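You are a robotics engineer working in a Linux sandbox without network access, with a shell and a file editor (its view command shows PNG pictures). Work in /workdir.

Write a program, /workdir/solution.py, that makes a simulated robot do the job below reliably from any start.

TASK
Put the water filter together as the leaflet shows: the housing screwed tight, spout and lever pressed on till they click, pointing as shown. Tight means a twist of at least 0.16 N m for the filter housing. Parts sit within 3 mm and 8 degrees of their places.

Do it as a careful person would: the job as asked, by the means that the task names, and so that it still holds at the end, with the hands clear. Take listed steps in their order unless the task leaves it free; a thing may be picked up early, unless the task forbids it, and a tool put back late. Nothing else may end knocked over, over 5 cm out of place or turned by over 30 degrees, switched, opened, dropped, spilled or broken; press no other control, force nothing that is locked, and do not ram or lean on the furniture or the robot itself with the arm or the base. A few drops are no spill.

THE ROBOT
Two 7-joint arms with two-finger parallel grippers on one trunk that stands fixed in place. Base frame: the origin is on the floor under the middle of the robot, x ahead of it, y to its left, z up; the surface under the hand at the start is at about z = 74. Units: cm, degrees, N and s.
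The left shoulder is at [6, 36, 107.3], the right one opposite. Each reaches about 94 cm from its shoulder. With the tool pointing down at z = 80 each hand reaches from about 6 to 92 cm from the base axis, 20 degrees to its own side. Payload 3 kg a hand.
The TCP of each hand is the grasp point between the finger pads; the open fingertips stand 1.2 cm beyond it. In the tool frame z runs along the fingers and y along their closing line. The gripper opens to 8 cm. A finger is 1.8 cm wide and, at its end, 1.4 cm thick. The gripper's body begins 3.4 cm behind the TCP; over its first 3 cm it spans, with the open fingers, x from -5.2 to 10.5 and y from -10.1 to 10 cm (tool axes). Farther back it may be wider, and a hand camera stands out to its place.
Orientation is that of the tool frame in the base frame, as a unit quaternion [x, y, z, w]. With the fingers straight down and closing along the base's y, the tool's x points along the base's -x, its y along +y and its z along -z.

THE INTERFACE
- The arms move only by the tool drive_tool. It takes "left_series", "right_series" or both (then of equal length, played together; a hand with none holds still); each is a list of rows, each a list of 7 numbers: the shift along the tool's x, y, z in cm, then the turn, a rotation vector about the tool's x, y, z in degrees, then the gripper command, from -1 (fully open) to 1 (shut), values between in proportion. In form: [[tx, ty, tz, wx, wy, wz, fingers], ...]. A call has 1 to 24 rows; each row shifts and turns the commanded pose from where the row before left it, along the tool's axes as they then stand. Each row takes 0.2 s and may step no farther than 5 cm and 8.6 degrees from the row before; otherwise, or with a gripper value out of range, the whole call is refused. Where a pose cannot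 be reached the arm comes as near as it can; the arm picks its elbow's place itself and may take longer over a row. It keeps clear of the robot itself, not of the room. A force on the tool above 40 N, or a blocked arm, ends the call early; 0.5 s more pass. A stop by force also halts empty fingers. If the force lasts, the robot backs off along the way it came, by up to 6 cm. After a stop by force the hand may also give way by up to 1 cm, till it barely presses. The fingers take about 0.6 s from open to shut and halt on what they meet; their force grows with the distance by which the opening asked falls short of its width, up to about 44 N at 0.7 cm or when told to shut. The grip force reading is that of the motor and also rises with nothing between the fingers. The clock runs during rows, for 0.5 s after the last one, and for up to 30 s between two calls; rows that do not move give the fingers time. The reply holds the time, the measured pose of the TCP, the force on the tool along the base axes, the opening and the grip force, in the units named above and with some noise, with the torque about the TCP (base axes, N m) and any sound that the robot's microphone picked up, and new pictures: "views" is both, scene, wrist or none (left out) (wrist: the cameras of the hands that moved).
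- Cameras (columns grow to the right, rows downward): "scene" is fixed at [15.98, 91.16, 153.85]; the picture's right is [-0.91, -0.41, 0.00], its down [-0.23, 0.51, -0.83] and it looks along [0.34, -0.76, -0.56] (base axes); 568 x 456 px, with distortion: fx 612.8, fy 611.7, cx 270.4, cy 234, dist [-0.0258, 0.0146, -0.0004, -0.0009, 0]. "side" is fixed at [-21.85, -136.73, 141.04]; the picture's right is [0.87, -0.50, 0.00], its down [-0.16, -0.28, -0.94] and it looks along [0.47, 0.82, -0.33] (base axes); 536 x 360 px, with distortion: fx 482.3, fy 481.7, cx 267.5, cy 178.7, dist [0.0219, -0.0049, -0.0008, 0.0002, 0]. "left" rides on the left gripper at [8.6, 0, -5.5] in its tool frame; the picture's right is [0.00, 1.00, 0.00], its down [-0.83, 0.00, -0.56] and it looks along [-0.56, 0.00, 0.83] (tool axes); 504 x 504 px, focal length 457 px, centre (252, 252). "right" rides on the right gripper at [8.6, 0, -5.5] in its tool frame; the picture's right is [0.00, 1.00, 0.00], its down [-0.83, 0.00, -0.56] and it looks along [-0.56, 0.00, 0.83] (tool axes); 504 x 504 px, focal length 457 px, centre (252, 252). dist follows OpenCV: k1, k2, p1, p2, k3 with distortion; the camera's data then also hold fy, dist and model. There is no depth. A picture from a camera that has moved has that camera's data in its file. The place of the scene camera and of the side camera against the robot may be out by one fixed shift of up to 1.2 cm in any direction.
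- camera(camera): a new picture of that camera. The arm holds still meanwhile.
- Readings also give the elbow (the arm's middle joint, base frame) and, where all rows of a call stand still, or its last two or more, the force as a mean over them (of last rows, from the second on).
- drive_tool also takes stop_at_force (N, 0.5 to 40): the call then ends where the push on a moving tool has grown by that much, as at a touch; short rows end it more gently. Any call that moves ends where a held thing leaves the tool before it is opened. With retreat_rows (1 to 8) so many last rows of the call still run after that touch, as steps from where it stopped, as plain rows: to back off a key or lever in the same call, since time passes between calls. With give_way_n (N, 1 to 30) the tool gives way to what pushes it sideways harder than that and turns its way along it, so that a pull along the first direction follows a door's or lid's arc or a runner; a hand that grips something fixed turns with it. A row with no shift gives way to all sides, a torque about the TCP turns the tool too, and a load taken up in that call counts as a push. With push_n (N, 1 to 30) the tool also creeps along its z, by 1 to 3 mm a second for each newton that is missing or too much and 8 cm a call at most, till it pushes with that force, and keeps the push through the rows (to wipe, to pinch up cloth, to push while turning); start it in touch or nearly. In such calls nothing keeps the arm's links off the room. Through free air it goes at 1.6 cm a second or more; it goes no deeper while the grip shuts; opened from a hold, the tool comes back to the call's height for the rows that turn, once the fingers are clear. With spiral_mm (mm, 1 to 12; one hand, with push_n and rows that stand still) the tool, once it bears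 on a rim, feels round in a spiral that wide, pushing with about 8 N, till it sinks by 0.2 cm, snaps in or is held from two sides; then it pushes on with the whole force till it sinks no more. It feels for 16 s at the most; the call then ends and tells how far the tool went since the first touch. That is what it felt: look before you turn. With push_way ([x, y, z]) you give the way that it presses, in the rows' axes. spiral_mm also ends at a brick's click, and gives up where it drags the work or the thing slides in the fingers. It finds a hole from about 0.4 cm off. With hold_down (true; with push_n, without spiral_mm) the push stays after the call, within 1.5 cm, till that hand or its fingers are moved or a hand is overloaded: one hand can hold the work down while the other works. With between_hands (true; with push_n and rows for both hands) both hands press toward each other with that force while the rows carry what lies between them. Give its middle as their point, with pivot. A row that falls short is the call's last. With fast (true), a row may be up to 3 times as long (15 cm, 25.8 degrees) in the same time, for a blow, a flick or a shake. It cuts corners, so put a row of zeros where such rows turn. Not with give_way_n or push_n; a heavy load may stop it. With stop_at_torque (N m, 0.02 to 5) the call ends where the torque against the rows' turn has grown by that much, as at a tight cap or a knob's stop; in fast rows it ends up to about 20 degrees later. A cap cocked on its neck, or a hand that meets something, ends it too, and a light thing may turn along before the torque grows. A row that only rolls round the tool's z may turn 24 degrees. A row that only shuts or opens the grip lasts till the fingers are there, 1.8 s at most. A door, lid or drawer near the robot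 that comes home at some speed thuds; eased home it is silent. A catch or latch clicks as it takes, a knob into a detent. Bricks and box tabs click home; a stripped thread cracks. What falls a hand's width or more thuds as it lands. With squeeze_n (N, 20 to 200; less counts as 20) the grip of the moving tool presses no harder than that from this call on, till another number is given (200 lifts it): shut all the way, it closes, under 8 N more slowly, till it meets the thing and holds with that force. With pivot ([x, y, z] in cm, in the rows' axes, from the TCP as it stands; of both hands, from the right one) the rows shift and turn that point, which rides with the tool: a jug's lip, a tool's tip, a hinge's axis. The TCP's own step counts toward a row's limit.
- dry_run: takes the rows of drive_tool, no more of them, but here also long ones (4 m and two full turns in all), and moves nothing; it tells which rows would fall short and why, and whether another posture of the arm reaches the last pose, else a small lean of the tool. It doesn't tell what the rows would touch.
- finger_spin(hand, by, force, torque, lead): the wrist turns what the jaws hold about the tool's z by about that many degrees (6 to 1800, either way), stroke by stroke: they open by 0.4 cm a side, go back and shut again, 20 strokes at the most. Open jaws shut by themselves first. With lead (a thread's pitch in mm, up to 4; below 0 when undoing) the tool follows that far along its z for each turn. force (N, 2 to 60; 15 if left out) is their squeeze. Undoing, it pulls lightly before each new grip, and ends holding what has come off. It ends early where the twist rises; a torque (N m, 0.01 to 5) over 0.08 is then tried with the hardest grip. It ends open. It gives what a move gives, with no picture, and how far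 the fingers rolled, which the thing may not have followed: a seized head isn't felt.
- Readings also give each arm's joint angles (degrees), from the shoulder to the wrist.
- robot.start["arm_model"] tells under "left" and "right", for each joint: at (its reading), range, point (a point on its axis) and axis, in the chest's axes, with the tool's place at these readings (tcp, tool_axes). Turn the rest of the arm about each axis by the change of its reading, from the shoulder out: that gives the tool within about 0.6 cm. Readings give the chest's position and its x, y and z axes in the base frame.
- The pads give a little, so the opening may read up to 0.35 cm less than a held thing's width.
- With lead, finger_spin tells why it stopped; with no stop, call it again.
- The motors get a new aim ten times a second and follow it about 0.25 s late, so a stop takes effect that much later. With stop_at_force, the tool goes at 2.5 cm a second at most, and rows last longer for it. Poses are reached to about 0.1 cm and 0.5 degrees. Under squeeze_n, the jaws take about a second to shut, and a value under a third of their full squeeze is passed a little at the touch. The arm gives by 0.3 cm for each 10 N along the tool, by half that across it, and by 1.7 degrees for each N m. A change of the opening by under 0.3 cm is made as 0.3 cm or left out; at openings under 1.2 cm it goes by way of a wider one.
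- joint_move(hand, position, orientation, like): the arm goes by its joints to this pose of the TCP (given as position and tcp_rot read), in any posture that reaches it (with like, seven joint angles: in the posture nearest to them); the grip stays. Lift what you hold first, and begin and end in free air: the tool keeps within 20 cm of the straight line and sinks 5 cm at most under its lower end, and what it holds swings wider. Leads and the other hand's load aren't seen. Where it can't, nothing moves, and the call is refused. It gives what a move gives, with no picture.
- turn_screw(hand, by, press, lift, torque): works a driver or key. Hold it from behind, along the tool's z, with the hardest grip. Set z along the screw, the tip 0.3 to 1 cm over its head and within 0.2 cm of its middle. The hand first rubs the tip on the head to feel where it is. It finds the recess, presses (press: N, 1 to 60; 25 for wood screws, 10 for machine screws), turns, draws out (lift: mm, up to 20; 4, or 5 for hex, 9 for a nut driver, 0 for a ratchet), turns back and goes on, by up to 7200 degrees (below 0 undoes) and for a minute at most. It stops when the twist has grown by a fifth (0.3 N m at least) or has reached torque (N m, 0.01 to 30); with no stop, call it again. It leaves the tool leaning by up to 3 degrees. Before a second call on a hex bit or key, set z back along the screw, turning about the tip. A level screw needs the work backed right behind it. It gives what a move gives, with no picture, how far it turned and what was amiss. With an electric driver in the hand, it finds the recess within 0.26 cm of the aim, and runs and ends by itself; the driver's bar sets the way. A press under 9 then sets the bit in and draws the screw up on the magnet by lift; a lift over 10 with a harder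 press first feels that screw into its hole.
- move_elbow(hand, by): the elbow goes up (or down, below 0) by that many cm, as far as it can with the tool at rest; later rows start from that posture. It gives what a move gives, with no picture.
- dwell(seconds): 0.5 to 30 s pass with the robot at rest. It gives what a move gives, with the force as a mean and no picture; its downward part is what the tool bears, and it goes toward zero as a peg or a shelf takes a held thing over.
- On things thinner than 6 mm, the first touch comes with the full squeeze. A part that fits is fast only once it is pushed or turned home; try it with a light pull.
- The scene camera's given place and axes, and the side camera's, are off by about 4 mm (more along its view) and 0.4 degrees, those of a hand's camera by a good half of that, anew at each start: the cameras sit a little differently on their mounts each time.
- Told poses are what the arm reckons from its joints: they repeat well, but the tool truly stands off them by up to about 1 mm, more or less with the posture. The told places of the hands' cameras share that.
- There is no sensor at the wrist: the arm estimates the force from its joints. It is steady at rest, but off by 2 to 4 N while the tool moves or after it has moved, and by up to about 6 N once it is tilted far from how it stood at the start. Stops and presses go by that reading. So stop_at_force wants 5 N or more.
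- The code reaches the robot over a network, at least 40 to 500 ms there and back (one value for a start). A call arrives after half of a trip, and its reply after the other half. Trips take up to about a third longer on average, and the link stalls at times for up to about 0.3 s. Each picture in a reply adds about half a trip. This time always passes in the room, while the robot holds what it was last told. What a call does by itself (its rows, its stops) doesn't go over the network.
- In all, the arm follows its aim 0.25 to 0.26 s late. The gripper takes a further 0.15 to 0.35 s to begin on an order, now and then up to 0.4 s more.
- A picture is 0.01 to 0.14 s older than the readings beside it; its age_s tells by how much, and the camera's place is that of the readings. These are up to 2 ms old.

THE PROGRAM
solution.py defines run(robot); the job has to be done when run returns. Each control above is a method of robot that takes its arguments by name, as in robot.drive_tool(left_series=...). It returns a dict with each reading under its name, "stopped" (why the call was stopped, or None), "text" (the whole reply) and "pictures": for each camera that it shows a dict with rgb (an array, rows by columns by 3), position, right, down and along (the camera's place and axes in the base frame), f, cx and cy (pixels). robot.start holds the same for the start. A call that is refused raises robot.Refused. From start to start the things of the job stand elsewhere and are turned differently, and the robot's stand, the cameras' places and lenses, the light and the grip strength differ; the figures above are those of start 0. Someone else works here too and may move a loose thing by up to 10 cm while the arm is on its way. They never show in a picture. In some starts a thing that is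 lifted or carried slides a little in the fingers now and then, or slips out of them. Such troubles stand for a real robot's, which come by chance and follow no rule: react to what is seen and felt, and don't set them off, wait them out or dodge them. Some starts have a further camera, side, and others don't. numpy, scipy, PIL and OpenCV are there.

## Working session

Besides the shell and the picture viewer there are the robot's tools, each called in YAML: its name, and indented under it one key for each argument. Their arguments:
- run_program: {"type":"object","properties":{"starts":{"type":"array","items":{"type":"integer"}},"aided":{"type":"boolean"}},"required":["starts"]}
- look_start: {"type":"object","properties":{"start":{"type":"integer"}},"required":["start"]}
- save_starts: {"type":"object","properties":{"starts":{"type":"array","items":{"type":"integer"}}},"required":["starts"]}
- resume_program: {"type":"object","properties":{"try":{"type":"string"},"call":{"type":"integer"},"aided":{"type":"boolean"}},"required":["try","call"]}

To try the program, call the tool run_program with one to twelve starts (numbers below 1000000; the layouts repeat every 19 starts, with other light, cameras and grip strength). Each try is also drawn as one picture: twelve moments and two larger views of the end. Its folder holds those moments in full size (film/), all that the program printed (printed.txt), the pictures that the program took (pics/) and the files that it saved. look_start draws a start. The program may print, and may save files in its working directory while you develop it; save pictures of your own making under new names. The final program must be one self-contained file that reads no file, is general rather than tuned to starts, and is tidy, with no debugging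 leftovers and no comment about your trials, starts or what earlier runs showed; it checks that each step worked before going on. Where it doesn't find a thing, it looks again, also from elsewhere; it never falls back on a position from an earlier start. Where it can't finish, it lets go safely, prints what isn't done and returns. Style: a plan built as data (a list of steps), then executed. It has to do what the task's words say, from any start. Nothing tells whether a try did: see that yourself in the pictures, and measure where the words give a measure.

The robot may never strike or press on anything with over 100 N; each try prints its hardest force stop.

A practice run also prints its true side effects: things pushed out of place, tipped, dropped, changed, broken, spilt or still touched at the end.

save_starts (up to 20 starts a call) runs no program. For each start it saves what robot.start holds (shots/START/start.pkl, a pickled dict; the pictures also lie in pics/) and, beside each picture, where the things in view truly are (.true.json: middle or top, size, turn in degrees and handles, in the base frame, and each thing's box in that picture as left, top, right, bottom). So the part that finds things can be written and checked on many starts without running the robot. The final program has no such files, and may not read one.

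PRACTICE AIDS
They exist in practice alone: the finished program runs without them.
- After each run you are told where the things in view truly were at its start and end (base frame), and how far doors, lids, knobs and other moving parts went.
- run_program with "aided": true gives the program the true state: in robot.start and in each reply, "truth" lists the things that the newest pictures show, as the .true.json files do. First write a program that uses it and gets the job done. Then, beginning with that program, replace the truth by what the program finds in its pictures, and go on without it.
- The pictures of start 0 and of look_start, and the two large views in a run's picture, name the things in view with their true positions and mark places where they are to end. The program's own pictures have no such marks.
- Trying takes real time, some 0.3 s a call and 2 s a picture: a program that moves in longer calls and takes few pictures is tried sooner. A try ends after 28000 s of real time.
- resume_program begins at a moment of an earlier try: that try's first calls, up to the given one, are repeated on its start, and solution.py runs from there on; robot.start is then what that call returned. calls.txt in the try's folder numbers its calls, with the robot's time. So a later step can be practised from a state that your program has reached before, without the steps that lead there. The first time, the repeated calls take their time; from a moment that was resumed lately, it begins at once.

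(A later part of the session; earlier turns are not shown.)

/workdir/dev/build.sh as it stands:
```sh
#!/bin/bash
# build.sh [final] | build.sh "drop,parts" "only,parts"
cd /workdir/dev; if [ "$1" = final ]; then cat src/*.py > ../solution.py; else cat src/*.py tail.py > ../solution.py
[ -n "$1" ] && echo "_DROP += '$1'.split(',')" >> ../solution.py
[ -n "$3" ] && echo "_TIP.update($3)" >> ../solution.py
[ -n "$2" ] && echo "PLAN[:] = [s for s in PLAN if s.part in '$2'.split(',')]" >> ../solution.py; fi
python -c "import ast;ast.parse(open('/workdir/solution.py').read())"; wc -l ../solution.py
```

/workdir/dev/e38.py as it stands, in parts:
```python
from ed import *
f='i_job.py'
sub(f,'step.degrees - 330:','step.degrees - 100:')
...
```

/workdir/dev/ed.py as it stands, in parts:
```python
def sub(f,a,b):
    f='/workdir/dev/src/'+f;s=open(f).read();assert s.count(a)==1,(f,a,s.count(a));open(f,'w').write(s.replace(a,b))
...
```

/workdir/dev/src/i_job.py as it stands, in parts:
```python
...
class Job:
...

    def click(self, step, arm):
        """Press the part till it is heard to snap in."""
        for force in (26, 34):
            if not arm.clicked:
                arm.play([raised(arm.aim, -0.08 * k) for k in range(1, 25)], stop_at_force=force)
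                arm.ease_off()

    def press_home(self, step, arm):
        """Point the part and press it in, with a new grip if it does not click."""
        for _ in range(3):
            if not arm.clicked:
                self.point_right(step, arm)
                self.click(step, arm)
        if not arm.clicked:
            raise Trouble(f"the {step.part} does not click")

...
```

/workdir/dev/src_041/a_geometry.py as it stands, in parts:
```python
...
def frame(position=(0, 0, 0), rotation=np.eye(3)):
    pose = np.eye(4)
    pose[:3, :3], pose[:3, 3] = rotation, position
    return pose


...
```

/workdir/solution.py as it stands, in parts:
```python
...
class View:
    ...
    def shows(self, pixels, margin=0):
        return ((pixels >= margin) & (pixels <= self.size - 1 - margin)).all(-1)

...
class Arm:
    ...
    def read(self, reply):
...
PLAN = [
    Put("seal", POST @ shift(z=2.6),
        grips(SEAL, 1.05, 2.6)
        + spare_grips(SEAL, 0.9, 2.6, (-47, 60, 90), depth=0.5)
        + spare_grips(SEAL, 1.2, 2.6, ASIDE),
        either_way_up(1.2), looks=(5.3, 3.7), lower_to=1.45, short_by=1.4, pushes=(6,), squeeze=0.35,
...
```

```bash
cd /workdir/dev && python - <<'E'
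f='src/a_geometry.py';s=open(f).read()
if not s.startswith('"""'):
    open(f,'w').write('''"""Put the water filter together as its leaflet shows.

PLAN lists the steps, and Job carries them out. Things are found by laying their shapes on the pictures of the hand
cameras: over the whole table first, then from close by before each grip and each insertion, and again afterwards.
Poses are 4 x 4 matrices in the robot's base frame. Units: cm, degrees, N and N m.
"""
'''+s)
E
./build.sh final; cd /workdir; python -m pyflakes solution.py 2>&1 | head; awk 'length>120' solution.py; python - <<'E'
import ast,re,collections
src=open('/workdir/solution.py').read();t=ast.parse(src)
names=collections.Counter(re.findall(r'[A-Za-z_]\w*',src))
defs=[n.name for n in ast.walk(t) if isinstance(n,(ast.FunctionDef,ast.ClassDef))]
defs+=[x.id for n in t.body if isinstance(n,ast.Assign) for y in n.targets for x in ast.walk(y) if isinstance(x,ast.Name)]
defs+=[n.attr for n in ast.walk(t) if isinstance(n,ast.Attribute) and isinstance(n.ctx,ast.Store)]
print('used once:',sorted({d for d in defs if names[d]<2}))
for f in ast.walk(t):
    if isinstance(f,ast.FunctionDef):
        st={n.id for n in ast.walk(f) if isinstance(n,ast.Name) and isinstance(n.ctx,ast.Store)}|{a.arg for a in f.args.args}
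        ld={n.id for n in ast.walk(f) if isinstance(n,ast.Name) and isinstance(n.ctx,ast.Load)}|{n.target.id for n in ast.walk(f) if isinstance(n,ast.AugAssign) and isinstance(n.target,ast.Name)}
        u=st-ld-{'_','self'}
        if u: print('unused',f.name,u)
E
grep -n -i 'truth\|open(\|pickle\|trial\|earlier\|print' solution.py; grep -n '#' solution.py | grep -v '# --' 
```

```text
1906 ../solution.py
python3.13: No module named pyflakes
used once: []
unused edges {'eye'}
unused click {'step'}
1906:        print("Not done:", fault)
1235:    seat: np.ndarray        # the part's pose in the frame of the base
1237:    equals: list            # turns after which the part is the same
1238:    looks: tuple            # heights over the seat at which part and seat are compared; nothing touches above the last
1239:    lower_to: float = 0.0   # height over the seat to which it is lowered
1240:    short_by: float = 0.3   # how far above that it may come to a stop
1241:    pushes: tuple = (6, 12)  # N with which it is lowered straight, before it feels round for the way in
1242:    clicks: bool = False    # whether it is then pressed home, or let go
1243:    centre_on: str = None   # a seated part whose top guides this one
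1244:    squeeze: float = 9.0    # how far the jaws are asked to shut beyond the part's width
1245:    topples: tuple = ()     # turns in which a part that has fallen over is let go, to topple into a better pose
1264:    seat: np.ndarray        # the part's pose in the frame of the base, before the first turn
1266:    pitch: float            # cm a turn
1267:    travel: float           # cm from where the thread takes to where the part bears
1268:    push: float             # N
1269:    twist: float            # N m
```

```bash
cd /workdir/dev && python - <<'E'
from ed import *
sub('i_job.py','def click(self, step, arm):','def click(self, arm):')
sub('i_job.py','self.click(step, arm)','self.click(arm)')
E
./build.sh final; md5sum ../solution.py; cp ../solution.py final_044.py
```

```text
1906 ../solution.py
349a6e281d833e11149d4d61bb216b38  ../solution.py
```

run_program:
  starts: [119,120,121,122,123,124,125,126,127,128]
  aided: false

```text
start 119: the program ran to its end; ended at 457 s after 284 calls; force stops 0; side effects: none; picture: runs/044_start119/film.png
truly, at the start (base frame, cm): water filter base middle [55.6, -5.1, 76.9], turned -76.0 degrees; rubber seal middle [61.2, 21.6, 74.6], turned -30.0 degrees; carbon cartridge middle [66.8, 28.8, 77.6], turned 51.0 degrees; pleated sleeve middle [33.7, 27.1, 78.2], turned 13.0 degrees; cartridge stopper middle [55.3, -20.6, 75.3], turned -56.0 degrees; filter housing middle [37.8, 7.3, 77.6], turned -91.0 degrees; filter spout middle [38.6, -23.5, 81.1], turned -81.0 degrees; filter lever middle [53.0, 13.4, 74.9], turned -172.0 degrees; spout stand middle [37.8, -18.9, 75.3], turned -81.0 degrees; sesame brittle packet middle [48.5, 41.8, 75.3], turned -2.0 degrees; divider middle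 [41.5, -42.9, 77.0], turned -180.0 degrees; upper tier middle [57.5, -40.0, 75.6], turned -180.0 degrees; leaflet middle [76.8, -9.3, 87.3], turned -95.0 degrees; divider middle [41.5, -47.1, 77.0], turned -180.0 degrees; divider rack middle [41.5, -45.0, 75.1], turned -90.0 degrees; inner lid middle [57.5, -49.5, 74.9], turned -180.0 degrees
truly, at the end (base frame, cm): water filter base middle [55.5, -5.1, 76.9], turned -78.0 degrees; rubber seal middle [53.9, -2.0, 77.2], turned -38.0 degrees; carbon cartridge middle [53.9, -2.0, 81.4], turned 50.0 degrees; pleated sleeve middle [53.9, -2.0, 80.8], turned -44.0 degrees; cartridge stopper middle [53.9, -2.0, 85.5], turned -61.0 degrees; filter housing middle [53.9, -2.0, 83.1], turned -168.0 degrees; filter spout middle [57.9, -12.4, 83.0], turned -79.0 degrees; filter lever middle [51.9, -10.4, 78.0], turned -77.0 degrees; divider middle [41.5, -47.1, 77.0], turned -180.0 degrees; divider middle [41.5, -42.9, 77.0], turned -180.0 degrees; divider rack middle [41.5, -45.0, 75.1], turned -90.0 degrees; teal mailer right inner wall middle [43.5, 51.8, 74.1], turned to 0.0 degrees (shut 90.0, open 0.0); teal mailer right front ear middle [35.6, 58.4, 74.1], turned to -0.0 degrees (shut 90.0, open 0.0); sesame brittle packet middle [48.5, 41.8, 75.3], turned -2.0 degrees; omelette cup middle [42.5, -69.5, 76.1], turned -99.0 degrees; rice tier middle [54.5, -65.0, 76.1], turned -90.0 degrees
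truly, parts that move: teal mailer right inner wall turns from 90 (shut) to 0 (open) degrees: 0 at the start, 0 to 0 on the way, 0 at the end; teal mailer right front ear turns from 90 (shut) to 0 (open) degrees: -0 at the start, -0 to -0 on the way, -0 at the end; teal mailer right wall top turns from 90 (shut) to 0 (open) degrees: 0 at the start, 0 to 0 on the way, 0 at the end; teal mailer right outer wall turns from 90 (shut) to 0 (open) degrees: -0 at the start, -0 to -0 on the way, -0 at the end

start 120: the program ran to its end; ended at 375 s after 235 calls; force stops 0; side effects: none; picture: runs/044_start120/film.png
truly, at the start (base frame, cm): water filter base middle [67.5, -3.3, 76.9], turned -130.0 degrees; rubber seal middle [43.4, 10.4, 74.6], turned -156.0 degrees; carbon cartridge middle [61.1, 21.6, 77.6], turned 40.0 degrees; pleated sleeve middle [49.1, -1.5, 78.2], turned -163.0 degrees; cartridge stopper middle [44.5, -10.7, 75.3], turned -49.0 degrees; filter housing middle [71.3, -22.5, 77.6], turned 109.0 degrees; filter spout middle [56.8, -27.2, 81.1], turned -91.0 degrees; filter lever middle [49.7, 13.2, 74.9], turned 127.0 degrees; divider middle [51.5, -42.9, 77.0], turned -180.0 degrees; spout stand middle [56.8, -22.6, 75.3], turned -91.0 degrees; divider middle [51.5, -47.1, 77.0], turned -180.0 degrees; divider rack middle [51.5, -45.0, 75.1], turned -90.0 degrees; sesame brittle packet middle [58.5, 41.8, 75.3], turned -2.0 degrees; upper tier middle [67.5, -40.0, 75.6], turned -180.0 degrees; inner lid middle [67.5, -49.5, 74.9], turned -180.0 degrees; teal mailer right inner wall middle [53.5, 51.9, 74.1], turned to 0.0 degrees (shut 90.0, open 0.0)
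truly, at the end (base frame, cm): water filter base middle [67.4, -2.9, 76.9], turned -134.0 degrees; rubber seal middle [69.0, 0.1, 77.2], turned -164.0 degrees; carbon cartridge middle [69.1, 0.1, 81.4], turned 39.0 degrees; pleated sleeve middle [69.0, 0.1, 80.8], turned -162.0 degrees; cartridge stopper middle [69.0, 0.1, 85.5], turned -48.0 degrees; filter housing middle [69.0, 0.1, 83.1], turned 109.0 degrees; filter spout middle [62.8, -9.1, 83.0], turned -132.0 degrees; filter lever middle [61.0, -3.0, 78.0], turned -134.0 degrees; divider middle [51.5, -47.1, 77.0], turned -180.0 degrees; divider middle [51.5, -42.9, 77.0], turned -180.0 degrees; teal mailer right front ear middle [45.6, 58.4, 74.1], turned to -0.0 degrees (shut 90.0, open 0.0); divider rack middle [51.5, -45.0, 75.1], turned -90.0 degrees; teal mailer right inner wall middle [53.5, 51.9, 74.1], turned to 0.0 degrees (shut 90.0, open 0.0); teal mailer right outer wall middle [53.5, 57.8, 74.1], turned to -0.0 degrees (shut 90.0, open 0.0); teal mailer front wall middle [45.5, 69.0, 74.1], turned to 0.0 degrees (shut 90.0, open 0.0); omelette cup middle [52.5, -69.5, 76.1], turned -99.0 degrees
truly, parts that move: teal mailer right inner wall turns from 90 (shut) to 0 (open) degrees: 0 at the start, 0 to 0 on the way, 0 at the end; teal mailer right front ear turns from 90 (shut) to 0 (open) degrees: -0 at the start, -0 to -0 on the way, -0 at the end; teal mailer right outer wall turns from 90 (shut) to 0 (open) degrees: -0 at the start, -0 to -0 on the way, -0 at the end; teal mailer front wall turns from 90 (shut) to 0 (open) degrees: 0 at the start, 0 to 0 on the way, 0 at the end; teal mailer right back ear turns from 90 (shut) to 0 (open) degrees: 0 at the start, 0 to 0 on the way, 0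 at the end; teal mailer left front ear turns from 90 (shut) to 0 (open) degrees: -0 at the start, -0 to -0 on the way, -0 at the end

start 121: the program ran to its end; ended at 415 s after 234 calls; force stops 0; side effects: none; picture: runs/044_start121/film.png
truly, at the start (base frame, cm): water filter base middle [48.0, -8.4, 76.9], turned 13.0 degrees; rubber seal middle [65.1, -9.3, 74.6], turned 36.0 degrees; carbon cartridge middle [71.5, 17.1, 77.6], turned 100.0 degrees; pleated sleeve middle [47.2, 7.1, 78.2], turned -90.0 degrees; cartridge stopper middle [31.5, -9.6, 75.3], turned 31.0 degrees; filter housing middle [59.2, -28.7, 77.6], turned 44.0 degrees; filter spout middle [45.7, -37.6, 81.1], turned -66.0 degrees; filter lever middle [63.4, 0.9, 74.9], turned -161.0 degrees; spout stand middle [43.8, -33.3, 75.3], turned -66.0 degrees; upper tier middle [57.5, -50.0, 75.6], turned -180.0 degrees; sesame brittle packet middle [48.5, 31.8, 75.3], turned -2.0 degrees; divider middle [41.5, -52.9, 77.0], turned -180.0 degrees; leaflet middle [80.8, -7.5, 87.3], turned -90.0 degrees; divider middle [41.5, -57.1, 77.0], turned -180.0 degrees; divider rack middle [41.5, -55.0, 75.1], turned -90.0 degrees; inner lid middle [57.5, -59.5, 74.9], turned -180.0 degrees
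truly, at the end (base frame, cm): water filter base middle [47.8, -8.3, 76.9], turned 12.0 degrees; rubber seal middle [44.8, -9.9, 77.2], turned 22.0 degrees; carbon cartridge middle [44.8, -9.9, 81.4], turned 98.0 degrees; pleated sleeve middle [44.8, -9.9, 80.8], turned -92.0 degrees; cartridge stopper middle [44.8, -9.8, 85.5], turned 27.0 degrees; filter housing middle [44.8, -9.9, 83.1], turned 141.0 degrees; filter spout middle [55.1, -5.9, 83.0], turned 13.0 degrees; filter lever middle [53.1, -11.9, 78.0], turned 11.0 degrees; divider middle [41.5, -52.9, 77.0], turned -180.0 degrees; divider middle [41.5, -57.1, 77.0], turned -180.0 degrees; divider rack middle [41.5, -55.0, 75.1], turned -90.0 degrees; teal mailer right front ear middle [35.6, 48.4, 74.1], turned to -0.0 degrees (shut 90.0, open 0.0); teal mailer right outer wall middle [43.5, 47.7, 74.1], turned to -0.0 degrees (shut 90.0, open 0.0); teal mailer front wall middle [35.5, 59.0, 74.1], turned to 0.0 degrees (shut 90.0, open 0.0); teal mailer middle [43.5, 59.0, 74.1], turned -90.0 degrees; teal mailer right wall top middle [43.5, 44.8, 74.1], turned to 0.0 degrees (shut 90.0, open 0.0)
truly, parts that move: teal mailer right front ear turns from 90 (shut) to 0 (open) degrees: -0 at the start, -0 to -0 on the way, -0 at the end; teal mailer right outer wall turns from 90 (shut) to 0 (open) degrees: -0 at the start, -0 to -0 on the way, -0 at the end; teal mailer front wall turns from 90 (shut) to 0 (open) degrees: 0 at the start, 0 to 0 on the way, 0 at the end; teal mailer right wall top turns from 90 (shut) to 0 (open) degrees: 0 at the start, 0 to 0 on the way, 0 at the end; teal mailer right inner wall turns from 90 (shut) to 0 (open) degrees: 0 at the start, 0 to 0 on the way, 0 at the end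; teal mailer right back ear turns from 90 (shut) to 0 (open) degrees: 0 at the start, 0 to 0 on the way, 0 at the end; teal mailer back wall turns from 90 (shut) to 0 (open) degrees: -0 at the start, -0 to -0 on the way, -0 at the end; teal mailer right lid wing turns from 90 (shut) to 0 (open) degrees: 0 at the start, 0 to 0 on the way, 0 at the end

start 122: the program ran to its end; ended at 484 s after 294 calls; force stops 0; side effects: none; picture: runs/044_start122/film.png
truly, at the start (base frame, cm): water filter base middle [50.4, 17.1, 76.9], turned -176.0 degrees; rubber seal middle [56.1, 31.0, 74.6], turned -94.0 degrees; carbon cartridge middle [45.7, 36.7, 77.6], turned -34.0 degrees; pleated sleeve middle [57.6, 2.1, 78.2], turned -82.0 degrees; cartridge stopper middle [35.8, -8.1, 75.3], turned -52.0 degrees; filter housing middle [57.9, -16.6, 77.6], turned 160.0 degrees; filter spout middle [49.1, -5.5, 81.1], turned -73.0 degrees; filter lever middle [32.1, 15.6, 74.9], turned 2.0 degrees; spout stand middle [47.8, -1.0, 75.3], turned -74.0 degrees; upper tier middle [57.5, -30.0, 75.6], turned -180.0 degrees; sesame brittle packet middle [48.5, 51.8, 75.3], turned -2.0 degrees; divider middle [41.5, -32.9, 77.0], turned -180.0 degrees; leaflet middle [81.8, 8.8, 87.3], turned -86.0 degrees; divider middle [41.5, -37.1, 77.0], turned -180.0 degrees; divider rack middle [41.5, -35.0, 75.1], turned -90.0 degrees; inner lid middle [57.5, -39.5, 74.9], turned -180.0 degrees
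truly, at the end (base frame, cm): water filter base middle [50.5, 17.2, 76.9], turned -176.0 degrees; rubber seal middle [53.7, 18.3, 77.2], turned -87.0 degrees; carbon cartridge middle [53.7, 18.3, 81.4], turned -42.0 degrees; pleated sleeve middle [53.7, 18.4, 80.8], turned 143.0 degrees; cartridge stopper middle [53.7, 18.4, 85.5], turned -48.0 degrees; filter housing middle [53.7, 18.4, 83.1], turned 122.0 degrees; filter spout middle [42.9, 15.8, 83.0], turned -176.0 degrees; filter lever middle [45.7, 21.4, 78.0], turned -175.0 degrees; omelette cup middle [42.5, -59.5, 76.1], turned -99.0 degrees; sesame brittle packet middle [48.5, 51.8, 75.3], turned -2.0 degrees; divider middle [41.5, -37.1, 77.0], turned -180.0 degrees; teal mailer right inner wall middle [43.5, 61.8, 74.1], turned to 0.0 degrees (shut 90.0, open 0.0); bean cup middle [42.0, -69.0, 76.1], turned -84.0 degrees; rice tier middle [54.5, -55.0, 76.1], turned -90.0 degrees; divider middle [41.5, -32.9, 77.0], turned -180.0 degrees; teal mailer right wall top middle [43.5, 64.8, 74.1], turned to 0.0 degrees (shut 90.0, open 0.0)
truly, parts that move: teal mailer right inner wall turns from 90 (shut) to 0 (open) degrees: 0 at the start, 0 to 0 on the way, 0 at the end; teal mailer right wall top turns from 90 (shut) to 0 (open) degrees: 0 at the start, 0 to 0 on the way, 0 at the end; teal mailer right front ear turns from 90 (shut) to 0 (open) degrees: -0 at the start, -0 to -0 on the way, -0 at the end; teal mailer right outer wall turns from 90 (shut) to 0 (open) degrees: -0 at the start, -0 to -0 on the way, -0 at the end; teal mailer right back ear turns from 90 (shut) to 0 (open) degrees: 0 at the start, 0 to 0 on the way, 0 at the end; teal mailer front wall turns from 90 (shut) to 0 (open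) degrees: 0 at the start, 0 to 0 on the way, 0 at the end

start 123: the program ran to its end; ended at 656 s after 361 calls; force stops 1, the hardest at 40 N; side effects: none; picture: runs/044_start123/film.png
truly, at the start (base frame, cm): water filter base middle [53.9, 7.4, 76.9], turned 10.0 degrees; rubber seal middle [44.1, 21.6, 74.6], turned 122.0 degrees; carbon cartridge middle [33.8, 6.9, 77.6], turned -56.0 degrees; pleated sleeve middle [37.2, 31.5, 78.2], turned 124.0 degrees; cartridge stopper middle [51.6, -21.0, 75.3], turned 65.0 degrees; filter housing middle [46.7, -9.9, 77.6], turned 84.0 degrees; filter spout middle [33.3, -14.6, 81.1], turned -104.0 degrees; filter lever middle [30.3, 16.6, 74.9], turned 174.0 degrees; upper tier middle [52.5, -35.0, 75.6], turned -180.0 degrees; leaflet middle [77.6, 11.5, 87.3], turned -92.0 degrees; divider middle [36.5, -37.9, 77.0], turned -180.0 degrees; spout stand middle [34.5, -10.1, 75.3], turned -104.0 degrees; inner lid middle [52.5, -44.5, 74.9], turned -180.0 degrees; divider middle [36.5, -42.1, 77.0], turned -180.0 degrees; divider rack middle [36.5, -40.0, 75.1], turned -90.0 degrees; sesame brittle packet middle [43.5, 46.8, 75.3], turned -2.0 degrees
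truly, at the end (base frame, cm): water filter base middle [53.4, 4.9, 76.9], turned 29.0 degrees; rubber seal middle [50.9, 2.5, 77.2], turned 125.0 degrees; carbon cartridge middle [50.9, 2.5, 81.4], turned -39.0 degrees; pleated sleeve middle [51.0, 2.5, 80.8], turned -97.0 degrees; cartridge stopper middle [50.9, 2.5, 85.5], turned 76.0 degrees; filter housing middle [50.9, 2.5, 83.1], turned -136.0 degrees; filter spout middle [59.6, 9.5, 83.0], turned 29.0 degrees; filter lever middle [59.5, 3.2, 78.0], turned 30.0 degrees; divider middle [36.5, -42.1, 77.0], turned -180.0 degrees; sesame brittle packet middle [43.5, 46.8, 75.3], turned -2.0 degrees; divider middle [36.5, -37.9, 77.0], turned -180.0 degrees; omelette cup middle [37.5, -64.5, 76.1], turned -99.0 degrees; rice tier middle [49.5, -60.0, 76.1], turned -90.0 degrees; divider rack middle [36.5, -40.0, 75.1], turned -90.0 degrees; inner lid middle [52.5, -44.5, 74.9], turned -180.0 degrees; bean cup middle [37.0, -74.0, 76.1], turned -84.0 degrees

start 124: the program ran to its end; ended at 438 s after 233 calls; force stops 0; side effects: none; picture: runs/044_start124/film.png
truly, at the start (base frame, cm): water filter base middle [60.8, 3.9, 76.9], turned 140.0 degrees; rubber seal middle [58.6, 20.8, 74.6], turned 152.0 degrees; carbon cartridge middle [69.9, 27.0, 77.6], turned 47.0 degrees; pleated sleeve middle [45.0, 11.8, 78.2], turned 9.0 degrees; cartridge stopper middle [68.9, -16.7, 75.3], turned -48.0 degrees; filter housing middle [59.7, -25.9, 77.6], turned -1.0 degrees; filter spout middle [38.6, -13.1, 81.1], turned -88.0 degrees; filter lever middle [44.6, 4.5, 74.9], turned 120.0 degrees; sesame brittle packet middle [53.5, 41.8, 75.3], turned -2.0 degrees; spout stand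 middle [38.4, -8.4, 75.3], turned -88.0 degrees; divider middle [46.5, -42.9, 77.0], turned -180.0 degrees; upper tier middle [62.5, -40.0, 75.6], turned -180.0 degrees; teal mailer right inner wall middle [48.5, 51.8, 74.1], turned to 0.0 degrees (shut 90.0, open 0.0); divider middle [46.5, -47.1, 77.0], turned -180.0 degrees; divider rack middle [46.5, -45.0, 75.1], turned -90.0 degrees; teal mailer right wall top middle [48.5, 54.8, 74.1], turned to 0.0 degrees (shut 90.0, open 0.0)
truly, at the end (base frame, cm): water filter base middle [60.5, 4.0, 76.9], turned 139.0 degrees; rubber seal middle [63.7, 2.5, 77.2], turned 157.0 degrees; carbon cartridge middle [63.6, 2.5, 81.4], turned 50.0 degrees; pleated sleeve middle [63.7, 2.5, 80.8], turned 13.0 degrees; cartridge stopper middle [63.7, 2.5, 85.5], turned -44.0 degrees; filter housing middle [63.6, 2.5, 83.1], turned -160.0 degrees; filter spout middle [54.1, 8.3, 83.0], turned 141.0 degrees; filter lever middle [60.1, 10.4, 78.0], turned 139.0 degrees; divider middle [46.5, -47.1, 77.0], turned -180.0 degrees; divider middle [46.5, -42.9, 77.0], turned -180.0 degrees; teal mailer right front ear middle [40.6, 58.4, 74.1], turned to -0.0 degrees (shut 90.0, open 0.0); divider rack middle [46.5, -45.0, 75.1], turned -90.0 degrees; teal mailer right inner wall middle [48.5, 51.8, 74.1], turned to 0.0 degrees (shut 90.0, open 0.0); teal mailer right wall top middle [48.5, 54.8, 74.1], turned to 0.0 degrees (shut 90.0, open 0.0); teal mailer right outer wall middle [48.5, 57.7, 74.1], turned to -0.0 degrees (shut 90.0, open 0.0); sesame brittle packet middle [53.5, 41.8, 75.3], turned -2.0 degrees
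truly, parts that move: teal mailer right inner wall turns from 90 (shut) to 0 (open) degrees: 0 at the start, 0 to 0 on the way, 0 at the end; teal mailer right wall top turns from 90 (shut) to 0 (open) degrees: 0 at the start, 0 to 0 on the way, 0 at the end; teal mailer right front ear turns from 90 (shut) to 0 (open) degrees: -0 at the start, -0 to -0 on the way, -0 at the end; teal mailer right outer wall turns from 90 (shut) to 0 (open) degrees: -0 at the start, -0 to -0 on the way, -0 at the end; teal mailer front wall turns from 90 (shut) to 0 (open) degrees: 0 at the start, 0 to 0 on the way, 0 at the end; teal mailer right back ear turns from 90 (shut) to 0 (open) degrees: 0 at the start, 0 to 0 on the way, 0 at the end; teal mailer right lid wing turns from 90 (shut) to 0 (open) degrees: 0 at the start, 0 to 0 on the way, 0 at the end

start 125: the program ran to its end; ended at 407 s after 241 calls; force stops 0; side effects: none; picture: runs/044_start125/film.png
truly, at the start (base frame, cm): water filter base middle [51.3, -9.8, 76.9], turned 6.0 degrees; rubber seal middle [29.2, 10.9, 74.6], turned -84.0 degrees; carbon cartridge middle [55.7, 22.8, 77.6], turned 20.0 degrees; pleated sleeve middle [36.6, 22.2, 78.2], turned 56.0 degrees; cartridge stopper middle [39.2, 8.5, 75.3], turned 97.0 degrees; filter housing middle [51.1, 10.2, 77.6], turned -89.0 degrees; filter spout middle [50.5, -33.9, 81.1], turned -54.0 degrees; filter lever middle [31.6, -21.2, 74.9], turned -155.0 degrees; upper tier middle [52.5, -45.0, 75.6], turned -180.0 degrees; sesame brittle packet middle [43.5, 36.8, 75.3], turned -2.0 degrees; spout stand middle [47.7, -30.1, 75.3], turned -54.0 degrees; inner lid middle [52.5, -54.5, 74.9], turned -180.0 degrees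; divider middle [36.5, -47.9, 77.0], turned -180.0 degrees; leaflet middle [76.2, 2.5, 87.3], turned -87.0 degrees; divider middle [36.5, -52.1, 77.0], turned -180.0 degrees; divider rack middle [36.5, -50.0, 75.1], turned -90.0 degrees
truly, at the end (base frame, cm): water filter base middle [51.3, -9.9, 76.9], turned 6.0 degrees; rubber seal middle [48.1, -11.1, 77.2], turned -99.0 degrees; carbon cartridge middle [48.1, -11.1, 81.4], turned 25.0 degrees; pleated sleeve middle [48.2, -11.1, 80.8], turned 48.0 degrees; cartridge stopper middle [48.2, -11.1, 85.5], turned 88.0 degrees; filter housing middle [48.1, -11.1, 83.1], turned -140.0 degrees; filter spout middle [58.8, -8.2, 83.0], turned 5.0 degrees; filter lever middle [56.2, -13.9, 78.0], turned 7.0 degrees; divider middle [36.5, -52.1, 77.0], turned -180.0 degrees; divider middle [36.5, -47.9, 77.0], turned -180.0 degrees; divider rack middle [36.5, -50.0, 75.1], turned -90.0 degrees; teal mailer right outer wall middle [38.5, 52.8, 74.1], turned to -0.0 degrees (shut 90.0, open 0.0); teal mailer right wall top middle [38.5, 49.8, 74.1], turned to 0.0 degrees (shut 90.0, open 0.0); teal mailer right inner wall middle [38.5, 46.8, 74.1], turned to 0.0 degrees (shut 90.0, open 0.0); teal mailer right front ear middle [30.6, 53.4, 74.1], turned to -0.0 degrees (shut 90.0, open 0.0); sesame brittle packet middle [43.5, 36.8, 75.3], turned -2.0 degrees
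truly, parts that move: teal mailer right inner wall turns from 90 (shut) to 0 (open) degrees: 0 at the start, 0 to 0 on the way, 0 at the end; teal mailer right outer wall turns from 90 (shut) to 0 (open) degrees: -0 at the start, -0 to -0 on the way, -0 at the end; teal mailer right wall top turns from 90 (shut) to 0 (open) degrees: 0 at the start, 0 to 0 on the way, 0 at the end; teal mailer right front ear turns from 90 (shut) to 0 (open) degrees: -0 at the start, -0 to -0 on the way, -0 at the end; teal mailer right back ear turns from 90 (shut) to 0 (open) degrees: 0 at the start, 0 to 0 on the way, 0 at the end; teal mailer front wall turns from 90 (shut) to 0 (open) degrees: 0 at the start, 0 to 0 on the way, 0 at the end; teal mailer right lid wing turns from 90 (shut) to 0 (open) degrees: 0 at the start, 0 to 0 on the way, 0 at the end

start 126: the program ran to its end; ended at 403 s after 236 calls; force stops 0; side effects: none; picture: runs/044_start126/film.png
truly, at the start (base frame, cm): water filter base middle [57.4, 2.3, 76.9], turned 2.0 degrees; rubber seal middle [46.8, 13.1, 74.6], turned 84.0 degrees; carbon cartridge middle [43.6, -3.3, 77.6], turned -126.0 degrees; pleated sleeve middle [53.7, 25.6, 78.2], turned -68.0 degrees; cartridge stopper middle [39.5, 3.9, 75.4], turned 90.0 degrees; filter housing middle [61.4, -16.0, 77.6], turned -112.0 degrees; filter spout middle [39.0, -26.4, 81.1], turned -121.0 degrees; filter lever middle [42.1, 6.0, 74.9], turned -125.0 degrees; upper tier middle [57.5, -40.0, 75.6], turned -180.0 degrees; divider middle [41.5, -42.9, 77.0], turned -180.0 degrees; divider middle [41.5, -47.1, 77.0], turned -180.0 degrees; spout stand middle [41.4, -22.4, 75.3], turned -121.0 degrees; leaflet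 middle [82.0, -6.8, 87.3], turned -84.0 degrees; sesame brittle packet middle [48.5, 41.8, 75.3], turned -2.0 degrees; divider rack middle [41.5, -45.0, 75.1], turned -90.0 degrees; inner lid middle [57.5, -49.5, 74.9], turned -180.0 degrees
truly, at the end (base frame, cm): water filter base middle [57.5, 2.5, 76.9], turned 9.0 degrees; rubber seal middle [54.4, 1.1, 77.2], turned 86.0 degrees; carbon cartridge middle [54.3, 1.1, 81.4], turned -120.0 degrees; pleated sleeve middle [54.4, 1.0, 80.8], turned -59.0 degrees; cartridge stopper middle [54.4, 1.0, 85.5], turned 113.0 degrees; filter housing middle [54.3, 1.1, 83.1], turned -155.0 degrees; filter spout middle [64.9, 4.6, 83.0], turned 10.0 degrees; filter lever middle [62.6, -1.3, 78.0], turned 10.0 degrees; divider middle [41.5, -47.1, 77.0], turned -180.0 degrees; divider middle [41.5, -42.9, 77.0], turned -180.0 degrees; divider rack middle [41.5, -45.0, 75.1], turned -90.0 degrees; teal mailer right inner wall middle [43.5, 51.8, 74.1], turned to 0.0 degrees (shut 90.0, open 0.0); teal mailer right wall top middle [43.5, 54.8, 74.1], turned to 0.0 degrees (shut 90.0, open 0.0); teal mailer right front ear middle [35.6, 58.4, 74.1], turned to -0.0 degrees (shut 90.0, open 0.0); teal mailer right outer wall middle [43.5, 57.7, 74.1], turned to -0.0 degrees (shut 90.0, open 0.0); sesame brittle packet middle [48.5, 41.8, 75.3], turned -2.0 degrees
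truly, parts that move: teal mailer right inner wall turns from 90 (shut) to 0 (open) degrees: 0 at the start, 0 to 0 on the way, 0 at the end; teal mailer right wall top turns from 90 (shut) to 0 (open) degrees: 0 at the start, 0 to 0 on the way, 0 at the end; teal mailer right front ear turns from 90 (shut) to 0 (open) degrees: -0 at the start, -0 to -0 on the way, -0 at the end; teal mailer right outer wall turns from 90 (shut) to 0 (open) degrees: -0 at the start, -0 to -0 on the way, -0 at the end; teal mailer right back ear turns from 90 (shut) to 0 (open) degrees: 0 at the start, 0 to 0 on the way, 0 at the end; teal mailer front wall turns from 90 (shut) to 0 (open) degrees: 0 at the start, 0 to 0 on the way, 0 at the end

start 127: the program ran to its end; ended at 423 s after 243 calls; force stops 0; side effects: none; picture: runs/044_start127/film.png
truly, at the start (base frame, cm): water filter base middle [55.9, 1.2, 76.9], turned 86.0 degrees; rubber seal middle [38.4, 20.8, 74.6], turned 90.0 degrees; carbon cartridge middle [47.4, 28.8, 77.6], turned -58.0 degrees; pleated sleeve middle [61.3, 22.1, 78.2], turned -64.0 degrees; cartridge stopper middle [50.0, 14.8, 75.3], turned -65.0 degrees; filter housing middle [64.1, -19.8, 77.6], turned -93.0 degrees; filter spout middle [35.2, -9.1, 81.1], turned -112.0 degrees; filter lever middle [45.3, 14.9, 74.9], turned 43.0 degrees; spout stand middle [36.9, -4.8, 75.3], turned -112.0 degrees; sesame brittle packet middle [48.5, 46.8, 75.3], turned -2.0 degrees; upper tier middle [57.5, -35.0, 75.6], turned -180.0 degrees; leaflet middle [82.4, 2.7, 87.3], turned -91.0 degrees; teal mailer right inner wall middle [43.5, 56.9, 74.1], turned to 0.0 degrees (shut 90.0, open 0.0); teal mailer right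 wall top middle [43.5, 59.8, 74.1], turned to 0.0 degrees (shut 90.0, open 0.0); teal mailer right back ear middle [51.4, 63.4, 74.1], turned to 0.0 degrees (shut 90.0, open 0.0); teal mailer right lid wing middle [59.5, 64.7, 74.1], turned to 0.0 degrees (shut 90.0, open 0.0)
truly, at the end (base frame, cm): water filter base middle [55.9, 1.2, 76.9], turned 84.0 degrees; rubber seal middle [56.4, -2.2, 77.2], turned 84.0 degrees; carbon cartridge middle [56.4, -2.1, 81.4], turned -66.0 degrees; pleated sleeve middle [56.4, -2.1, 80.8], turned -70.0 degrees; cartridge stopper middle [56.4, -2.1, 85.5], turned -72.0 degrees; filter housing middle [56.4, -2.1, 83.1], turned 144.0 degrees; filter spout middle [55.8, 9.0, 83.0], turned 84.0 degrees; filter lever middle [60.9, 5.2, 78.0], turned 84.0 degrees; divider middle [41.5, -42.1, 77.0], turned -180.0 degrees; divider middle [41.5, -37.9, 77.0], turned -180.0 degrees; omelette cup middle [42.5, -64.5, 76.1], turned -99.0 degrees; teal mailer right inner wall middle [43.5, 56.9, 74.1], turned to 0.0 degrees (shut 90.0, open 0.0); sesame brittle packet middle [48.5, 46.8, 75.3], turned -2.0 degrees; teal mailer right wall top middle [43.5, 59.8, 74.1], turned to 0.0 degrees (shut 90.0, open 0.0); divider rack middle [41.5, -40.0, 75.1], turned -90.0 degrees; teal mailer right front ear middle [35.6, 63.4, 74.1], turned to -0.0 degrees (shut 90.0, open 0.0)
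truly, parts that move: teal mailer right inner wall turns from 90 (shut) to 0 (open) degrees: 0 at the start, 0 to 0 on the way, 0 at the end; teal mailer right wall top turns from 90 (shut) to 0 (open) degrees: 0 at the start, 0 to 0 on the way, 0 at the end; teal mailer right back ear turns from 90 (shut) to 0 (open) degrees: 0 at the start, 0 to 0 on the way, 0 at the end; teal mailer right lid wing turns from 90 (shut) to 0 (open) degrees: 0 at the start, 0 to 0 on the way, 0 at the end; teal mailer right front ear turns from 90 (shut) to 0 (open) degrees: -0 at the start, -0 to -0 on the way, -0 at the end; teal mailer right outer wall turns from 90 (shut) to 0 (open) degrees: -0 at the start, -0 to -0 on the way, -0 at the end; teal mailer front wall turns from 90 (shut) to 0 (open) degrees: 0 at the start, 0 to 0 on the way, 0 at the end

start 128: the program ran to its end; ended at 710 s after 396 calls; force stops 0; side effects: none; picture: runs/044_start128/film.png
truly, at the start (base frame, cm): water filter base middle [52.4, -8.3, 76.9], turned -97.0 degrees; rubber seal middle [36.7, -4.8, 74.6], turned -56.0 degrees; carbon cartridge middle [28.9, 13.9, 77.6], turned 35.0 degrees; pleated sleeve middle [41.7, 6.9, 78.2], turned -107.0 degrees; cartridge stopper middle [33.6, 3.6, 75.3], turned -24.0 degrees; filter housing middle [48.0, -30.0, 77.6], turned -88.0 degrees; filter spout middle [32.3, -32.6, 81.1], turned -105.0 degrees; filter lever middle [59.3, 4.9, 74.9], turned -46.0 degrees; upper tier middle [52.5, -50.0, 75.6], turned -180.0 degrees; divider middle [36.5, -52.9, 77.0], turned -180.0 degrees; leaflet middle [75.5, -5.3, 87.3], turned -83.0 degrees; spout stand middle [33.5, -28.1, 75.3], turned -105.0 degrees; inner lid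 middle [52.5, -59.5, 74.9], turned -180.0 degrees; sesame brittle packet middle [43.5, 31.8, 75.3], turned -2.0 degrees; divider middle [36.5, -57.1, 77.0], turned -180.0 degrees; divider rack middle [36.5, -55.0, 75.1], turned -90.0 degrees
truly, at the end (base frame, cm): water filter base middle [52.4, -8.0, 76.9], turned -98.0 degrees; rubber seal middle [52.0, -4.6, 77.2], turned -60.0 degrees; carbon cartridge middle [52.0, -4.7, 81.4], turned 29.0 degrees; pleated sleeve middle [52.0, -4.6, 80.8], turned -116.0 degrees; cartridge stopper middle [52.0, -4.6, 85.5], turned -31.0 degrees; filter housing middle [52.0, -4.7, 83.1], turned -156.0 degrees; filter spout middle [52.1, -15.8, 83.0], turned -99.0 degrees; filter lever middle [47.2, -11.8, 78.0], turned -99.0 degrees; divider middle [36.5, -52.9, 77.0], turned -180.0 degrees; divider middle [36.5, -57.1, 77.0], turned -180.0 degrees; divider rack middle [36.5, -55.0, 75.1], turned -90.0 degrees; teal mailer right outer wall middle [38.5, 47.8, 74.1], turned to -0.0 degrees (shut 90.0, open 0.0); teal mailer right wall top middle [38.5, 44.8, 74.1], turned to 0.0 degrees (shut 90.0, open 0.0); teal mailer middle [38.5, 59.0, 74.1], turned -90.0 degrees; teal mailer right front ear middle [30.6, 48.4, 74.1], turned to -0.0 degrees (shut 90.0, open 0.0); teal mailer right back ear middle [46.4, 48.4, 74.1], turned to 0.0 degrees (shut 90.0, open 0.0)
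truly, parts that move: teal mailer right outer wall turns from 90 (shut) to 0 (open) degrees: -0 at the start, -0 to -0 on the way, -0 at the end; teal mailer right wall top turns from 90 (shut) to 0 (open) degrees: 0 at the start, 0 to 0 on the way, 0 at the end; teal mailer right front ear turns from 90 (shut) to 0 (open) degrees: -0 at the start, -0 to -0 on the way, -0 at the end; teal mailer right back ear turns from 90 (shut) to 0 (open) degrees: 0 at the start, 0 to 0 on the way, 0 at the end; teal mailer right inner wall turns from 90 (shut) to 0 (open) degrees: 0 at the start, 0 to 0 on the way, 0 at the end; teal mailer front wall turns from 90 (shut) to 0 (open) degrees: 0 at the start, 0 to 0 on the way, 0 at the end; teal mailer back wall turns from 90 (shut) to 0 (open) degrees: -0 at the start, -0 to -0 on the way, -0 at the end; teal mailer right lid wing turns from 90 (shut) to 0 (open) degrees: 0 at the start, 0 to 0 on the way, 0 at the end
```

```bash
cd /workdir/runs; for d in 044_*; do echo "$d: $(cat $d/printed.txt)"; done; ls 044_start123 044_start123/film; head -c 1500 044_start123/calls.txt; echo; grep -n -i 'stopped\|left the tool\|thud' 044_start123/calls.txt | cut -c1-260 | head -40
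```

```text
044_start119: 
044_start120: 
044_start121: 
044_start122: 
044_start123: 
044_start124: 
044_start125: 
044_start126: 
044_start127: 
044_start128: 
044_start123:
calls.txt
film
film.png
pics
printed.txt
solution.py

044_start123/film:
00_0s.png
01_38s.png
02_69s.png
03_94s.png
04_118s.png
05_154s.png
06_207s.png
07_256s.png
08_331s.png
09_413s.png
10_545s.png
11_656s.png
1 2.2 s joint_move
2 3.9 s joint_move
3 4.0 s camera
4 6.5 s joint_move
5 6.6 s camera
6 9.0 s joint_move
7 9.1 s camera
8 11.8 s joint_move
9 13.5 s joint_move
10 13.5 s camera
11 16.1 s joint_move
12 16.2 s camera
13 18.6 s joint_move
14 18.6 s camera
15 38.1 s joint_move
16 40.2 s joint_move
17 41.7 s drive_tool
18 42.9 s drive_tool
19 42.9 s camera
20 43.8 s drive_tool
21 45.0 s drive_tool
22 46.2 s drive_tool
23 47.9 s joint_move
24 48.0 s camera
25 49.4 s joint_move
26 49.5 s camera
27 53.4 s joint_move
28 57.3 s joint_move
29 58.6 s drive_tool
30 60.0 s drive_tool
31 60.1 s camera
32 61.2 s drive_tool
33 63.9 s drive_tool
34 65.1 s drive_tool
35 66.3 s drive_tool
36 66.3 s camera
37 69.3 s drive_tool
38 69.4 s camera
39 70.5 s drive_tool
40 72.1 s drive_tool
41 72.1 s camera
42 73.2 s drive_tool
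43 76.2 s drive_tool
44 76.9 s drive_tool
45 79.3 s drive_tool
46 80.3 s drive_tool
47 82.0 s drive_tool
48 82.0 s camera
49 84.8 s drive_tool
50 86.3 s joint_move
51 87.7 s drive_tool
52 88.7 s drive_tool
53 88.7 s camera
54 89.5 s drive_tool
55 92.3 s drive_tool
56 94.0 s drive_tool
57 95.1 s drive_tool
58 95.2 s camera
59 98.2 s drive_tool
60 98.2 s camera
61 99.3 s drive_tool
62 100.8 s drive_tool
63 100.9 s camera
64 101.9 s drive_tool
65 105.1 s drive_tool
66 106.3 s drive_tool
67 107.8 s drive_tool
68 107.9 s camera
69 109.5 s drive_tool
70 111.4 s joint_move
71 112.5 s drive_tool
72 113.5 s drive_tool
73 113.6 s camera
74 114.5 s drive_tool
75 117.2 s drive_tool
76 118.
```

View /workdir/runs/044_start123/film.png

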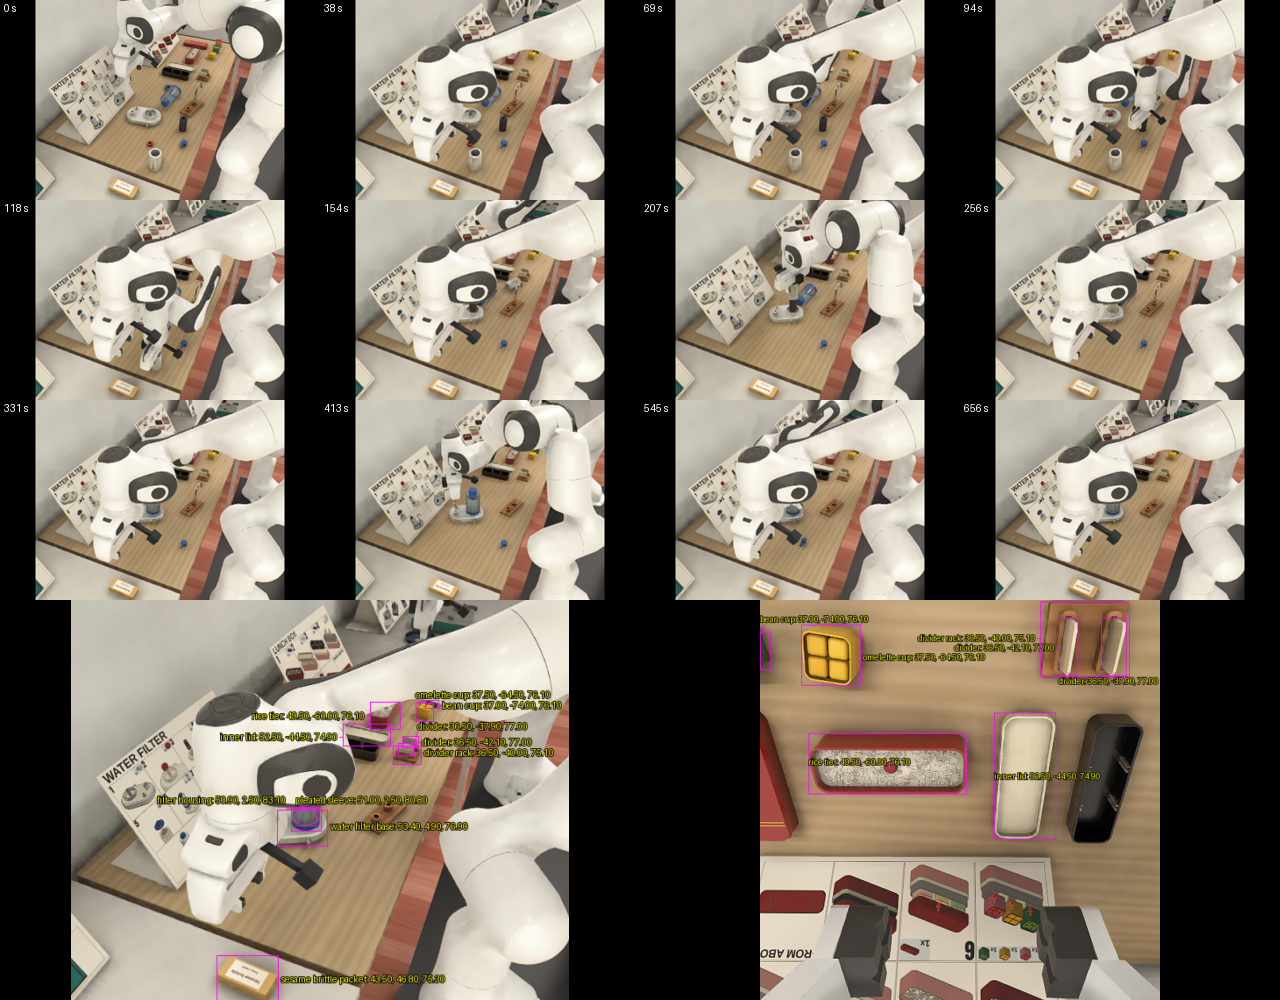

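```bash
cd /workdir/dev && ./build.sh
```

```text
2008 ../solution.py
```

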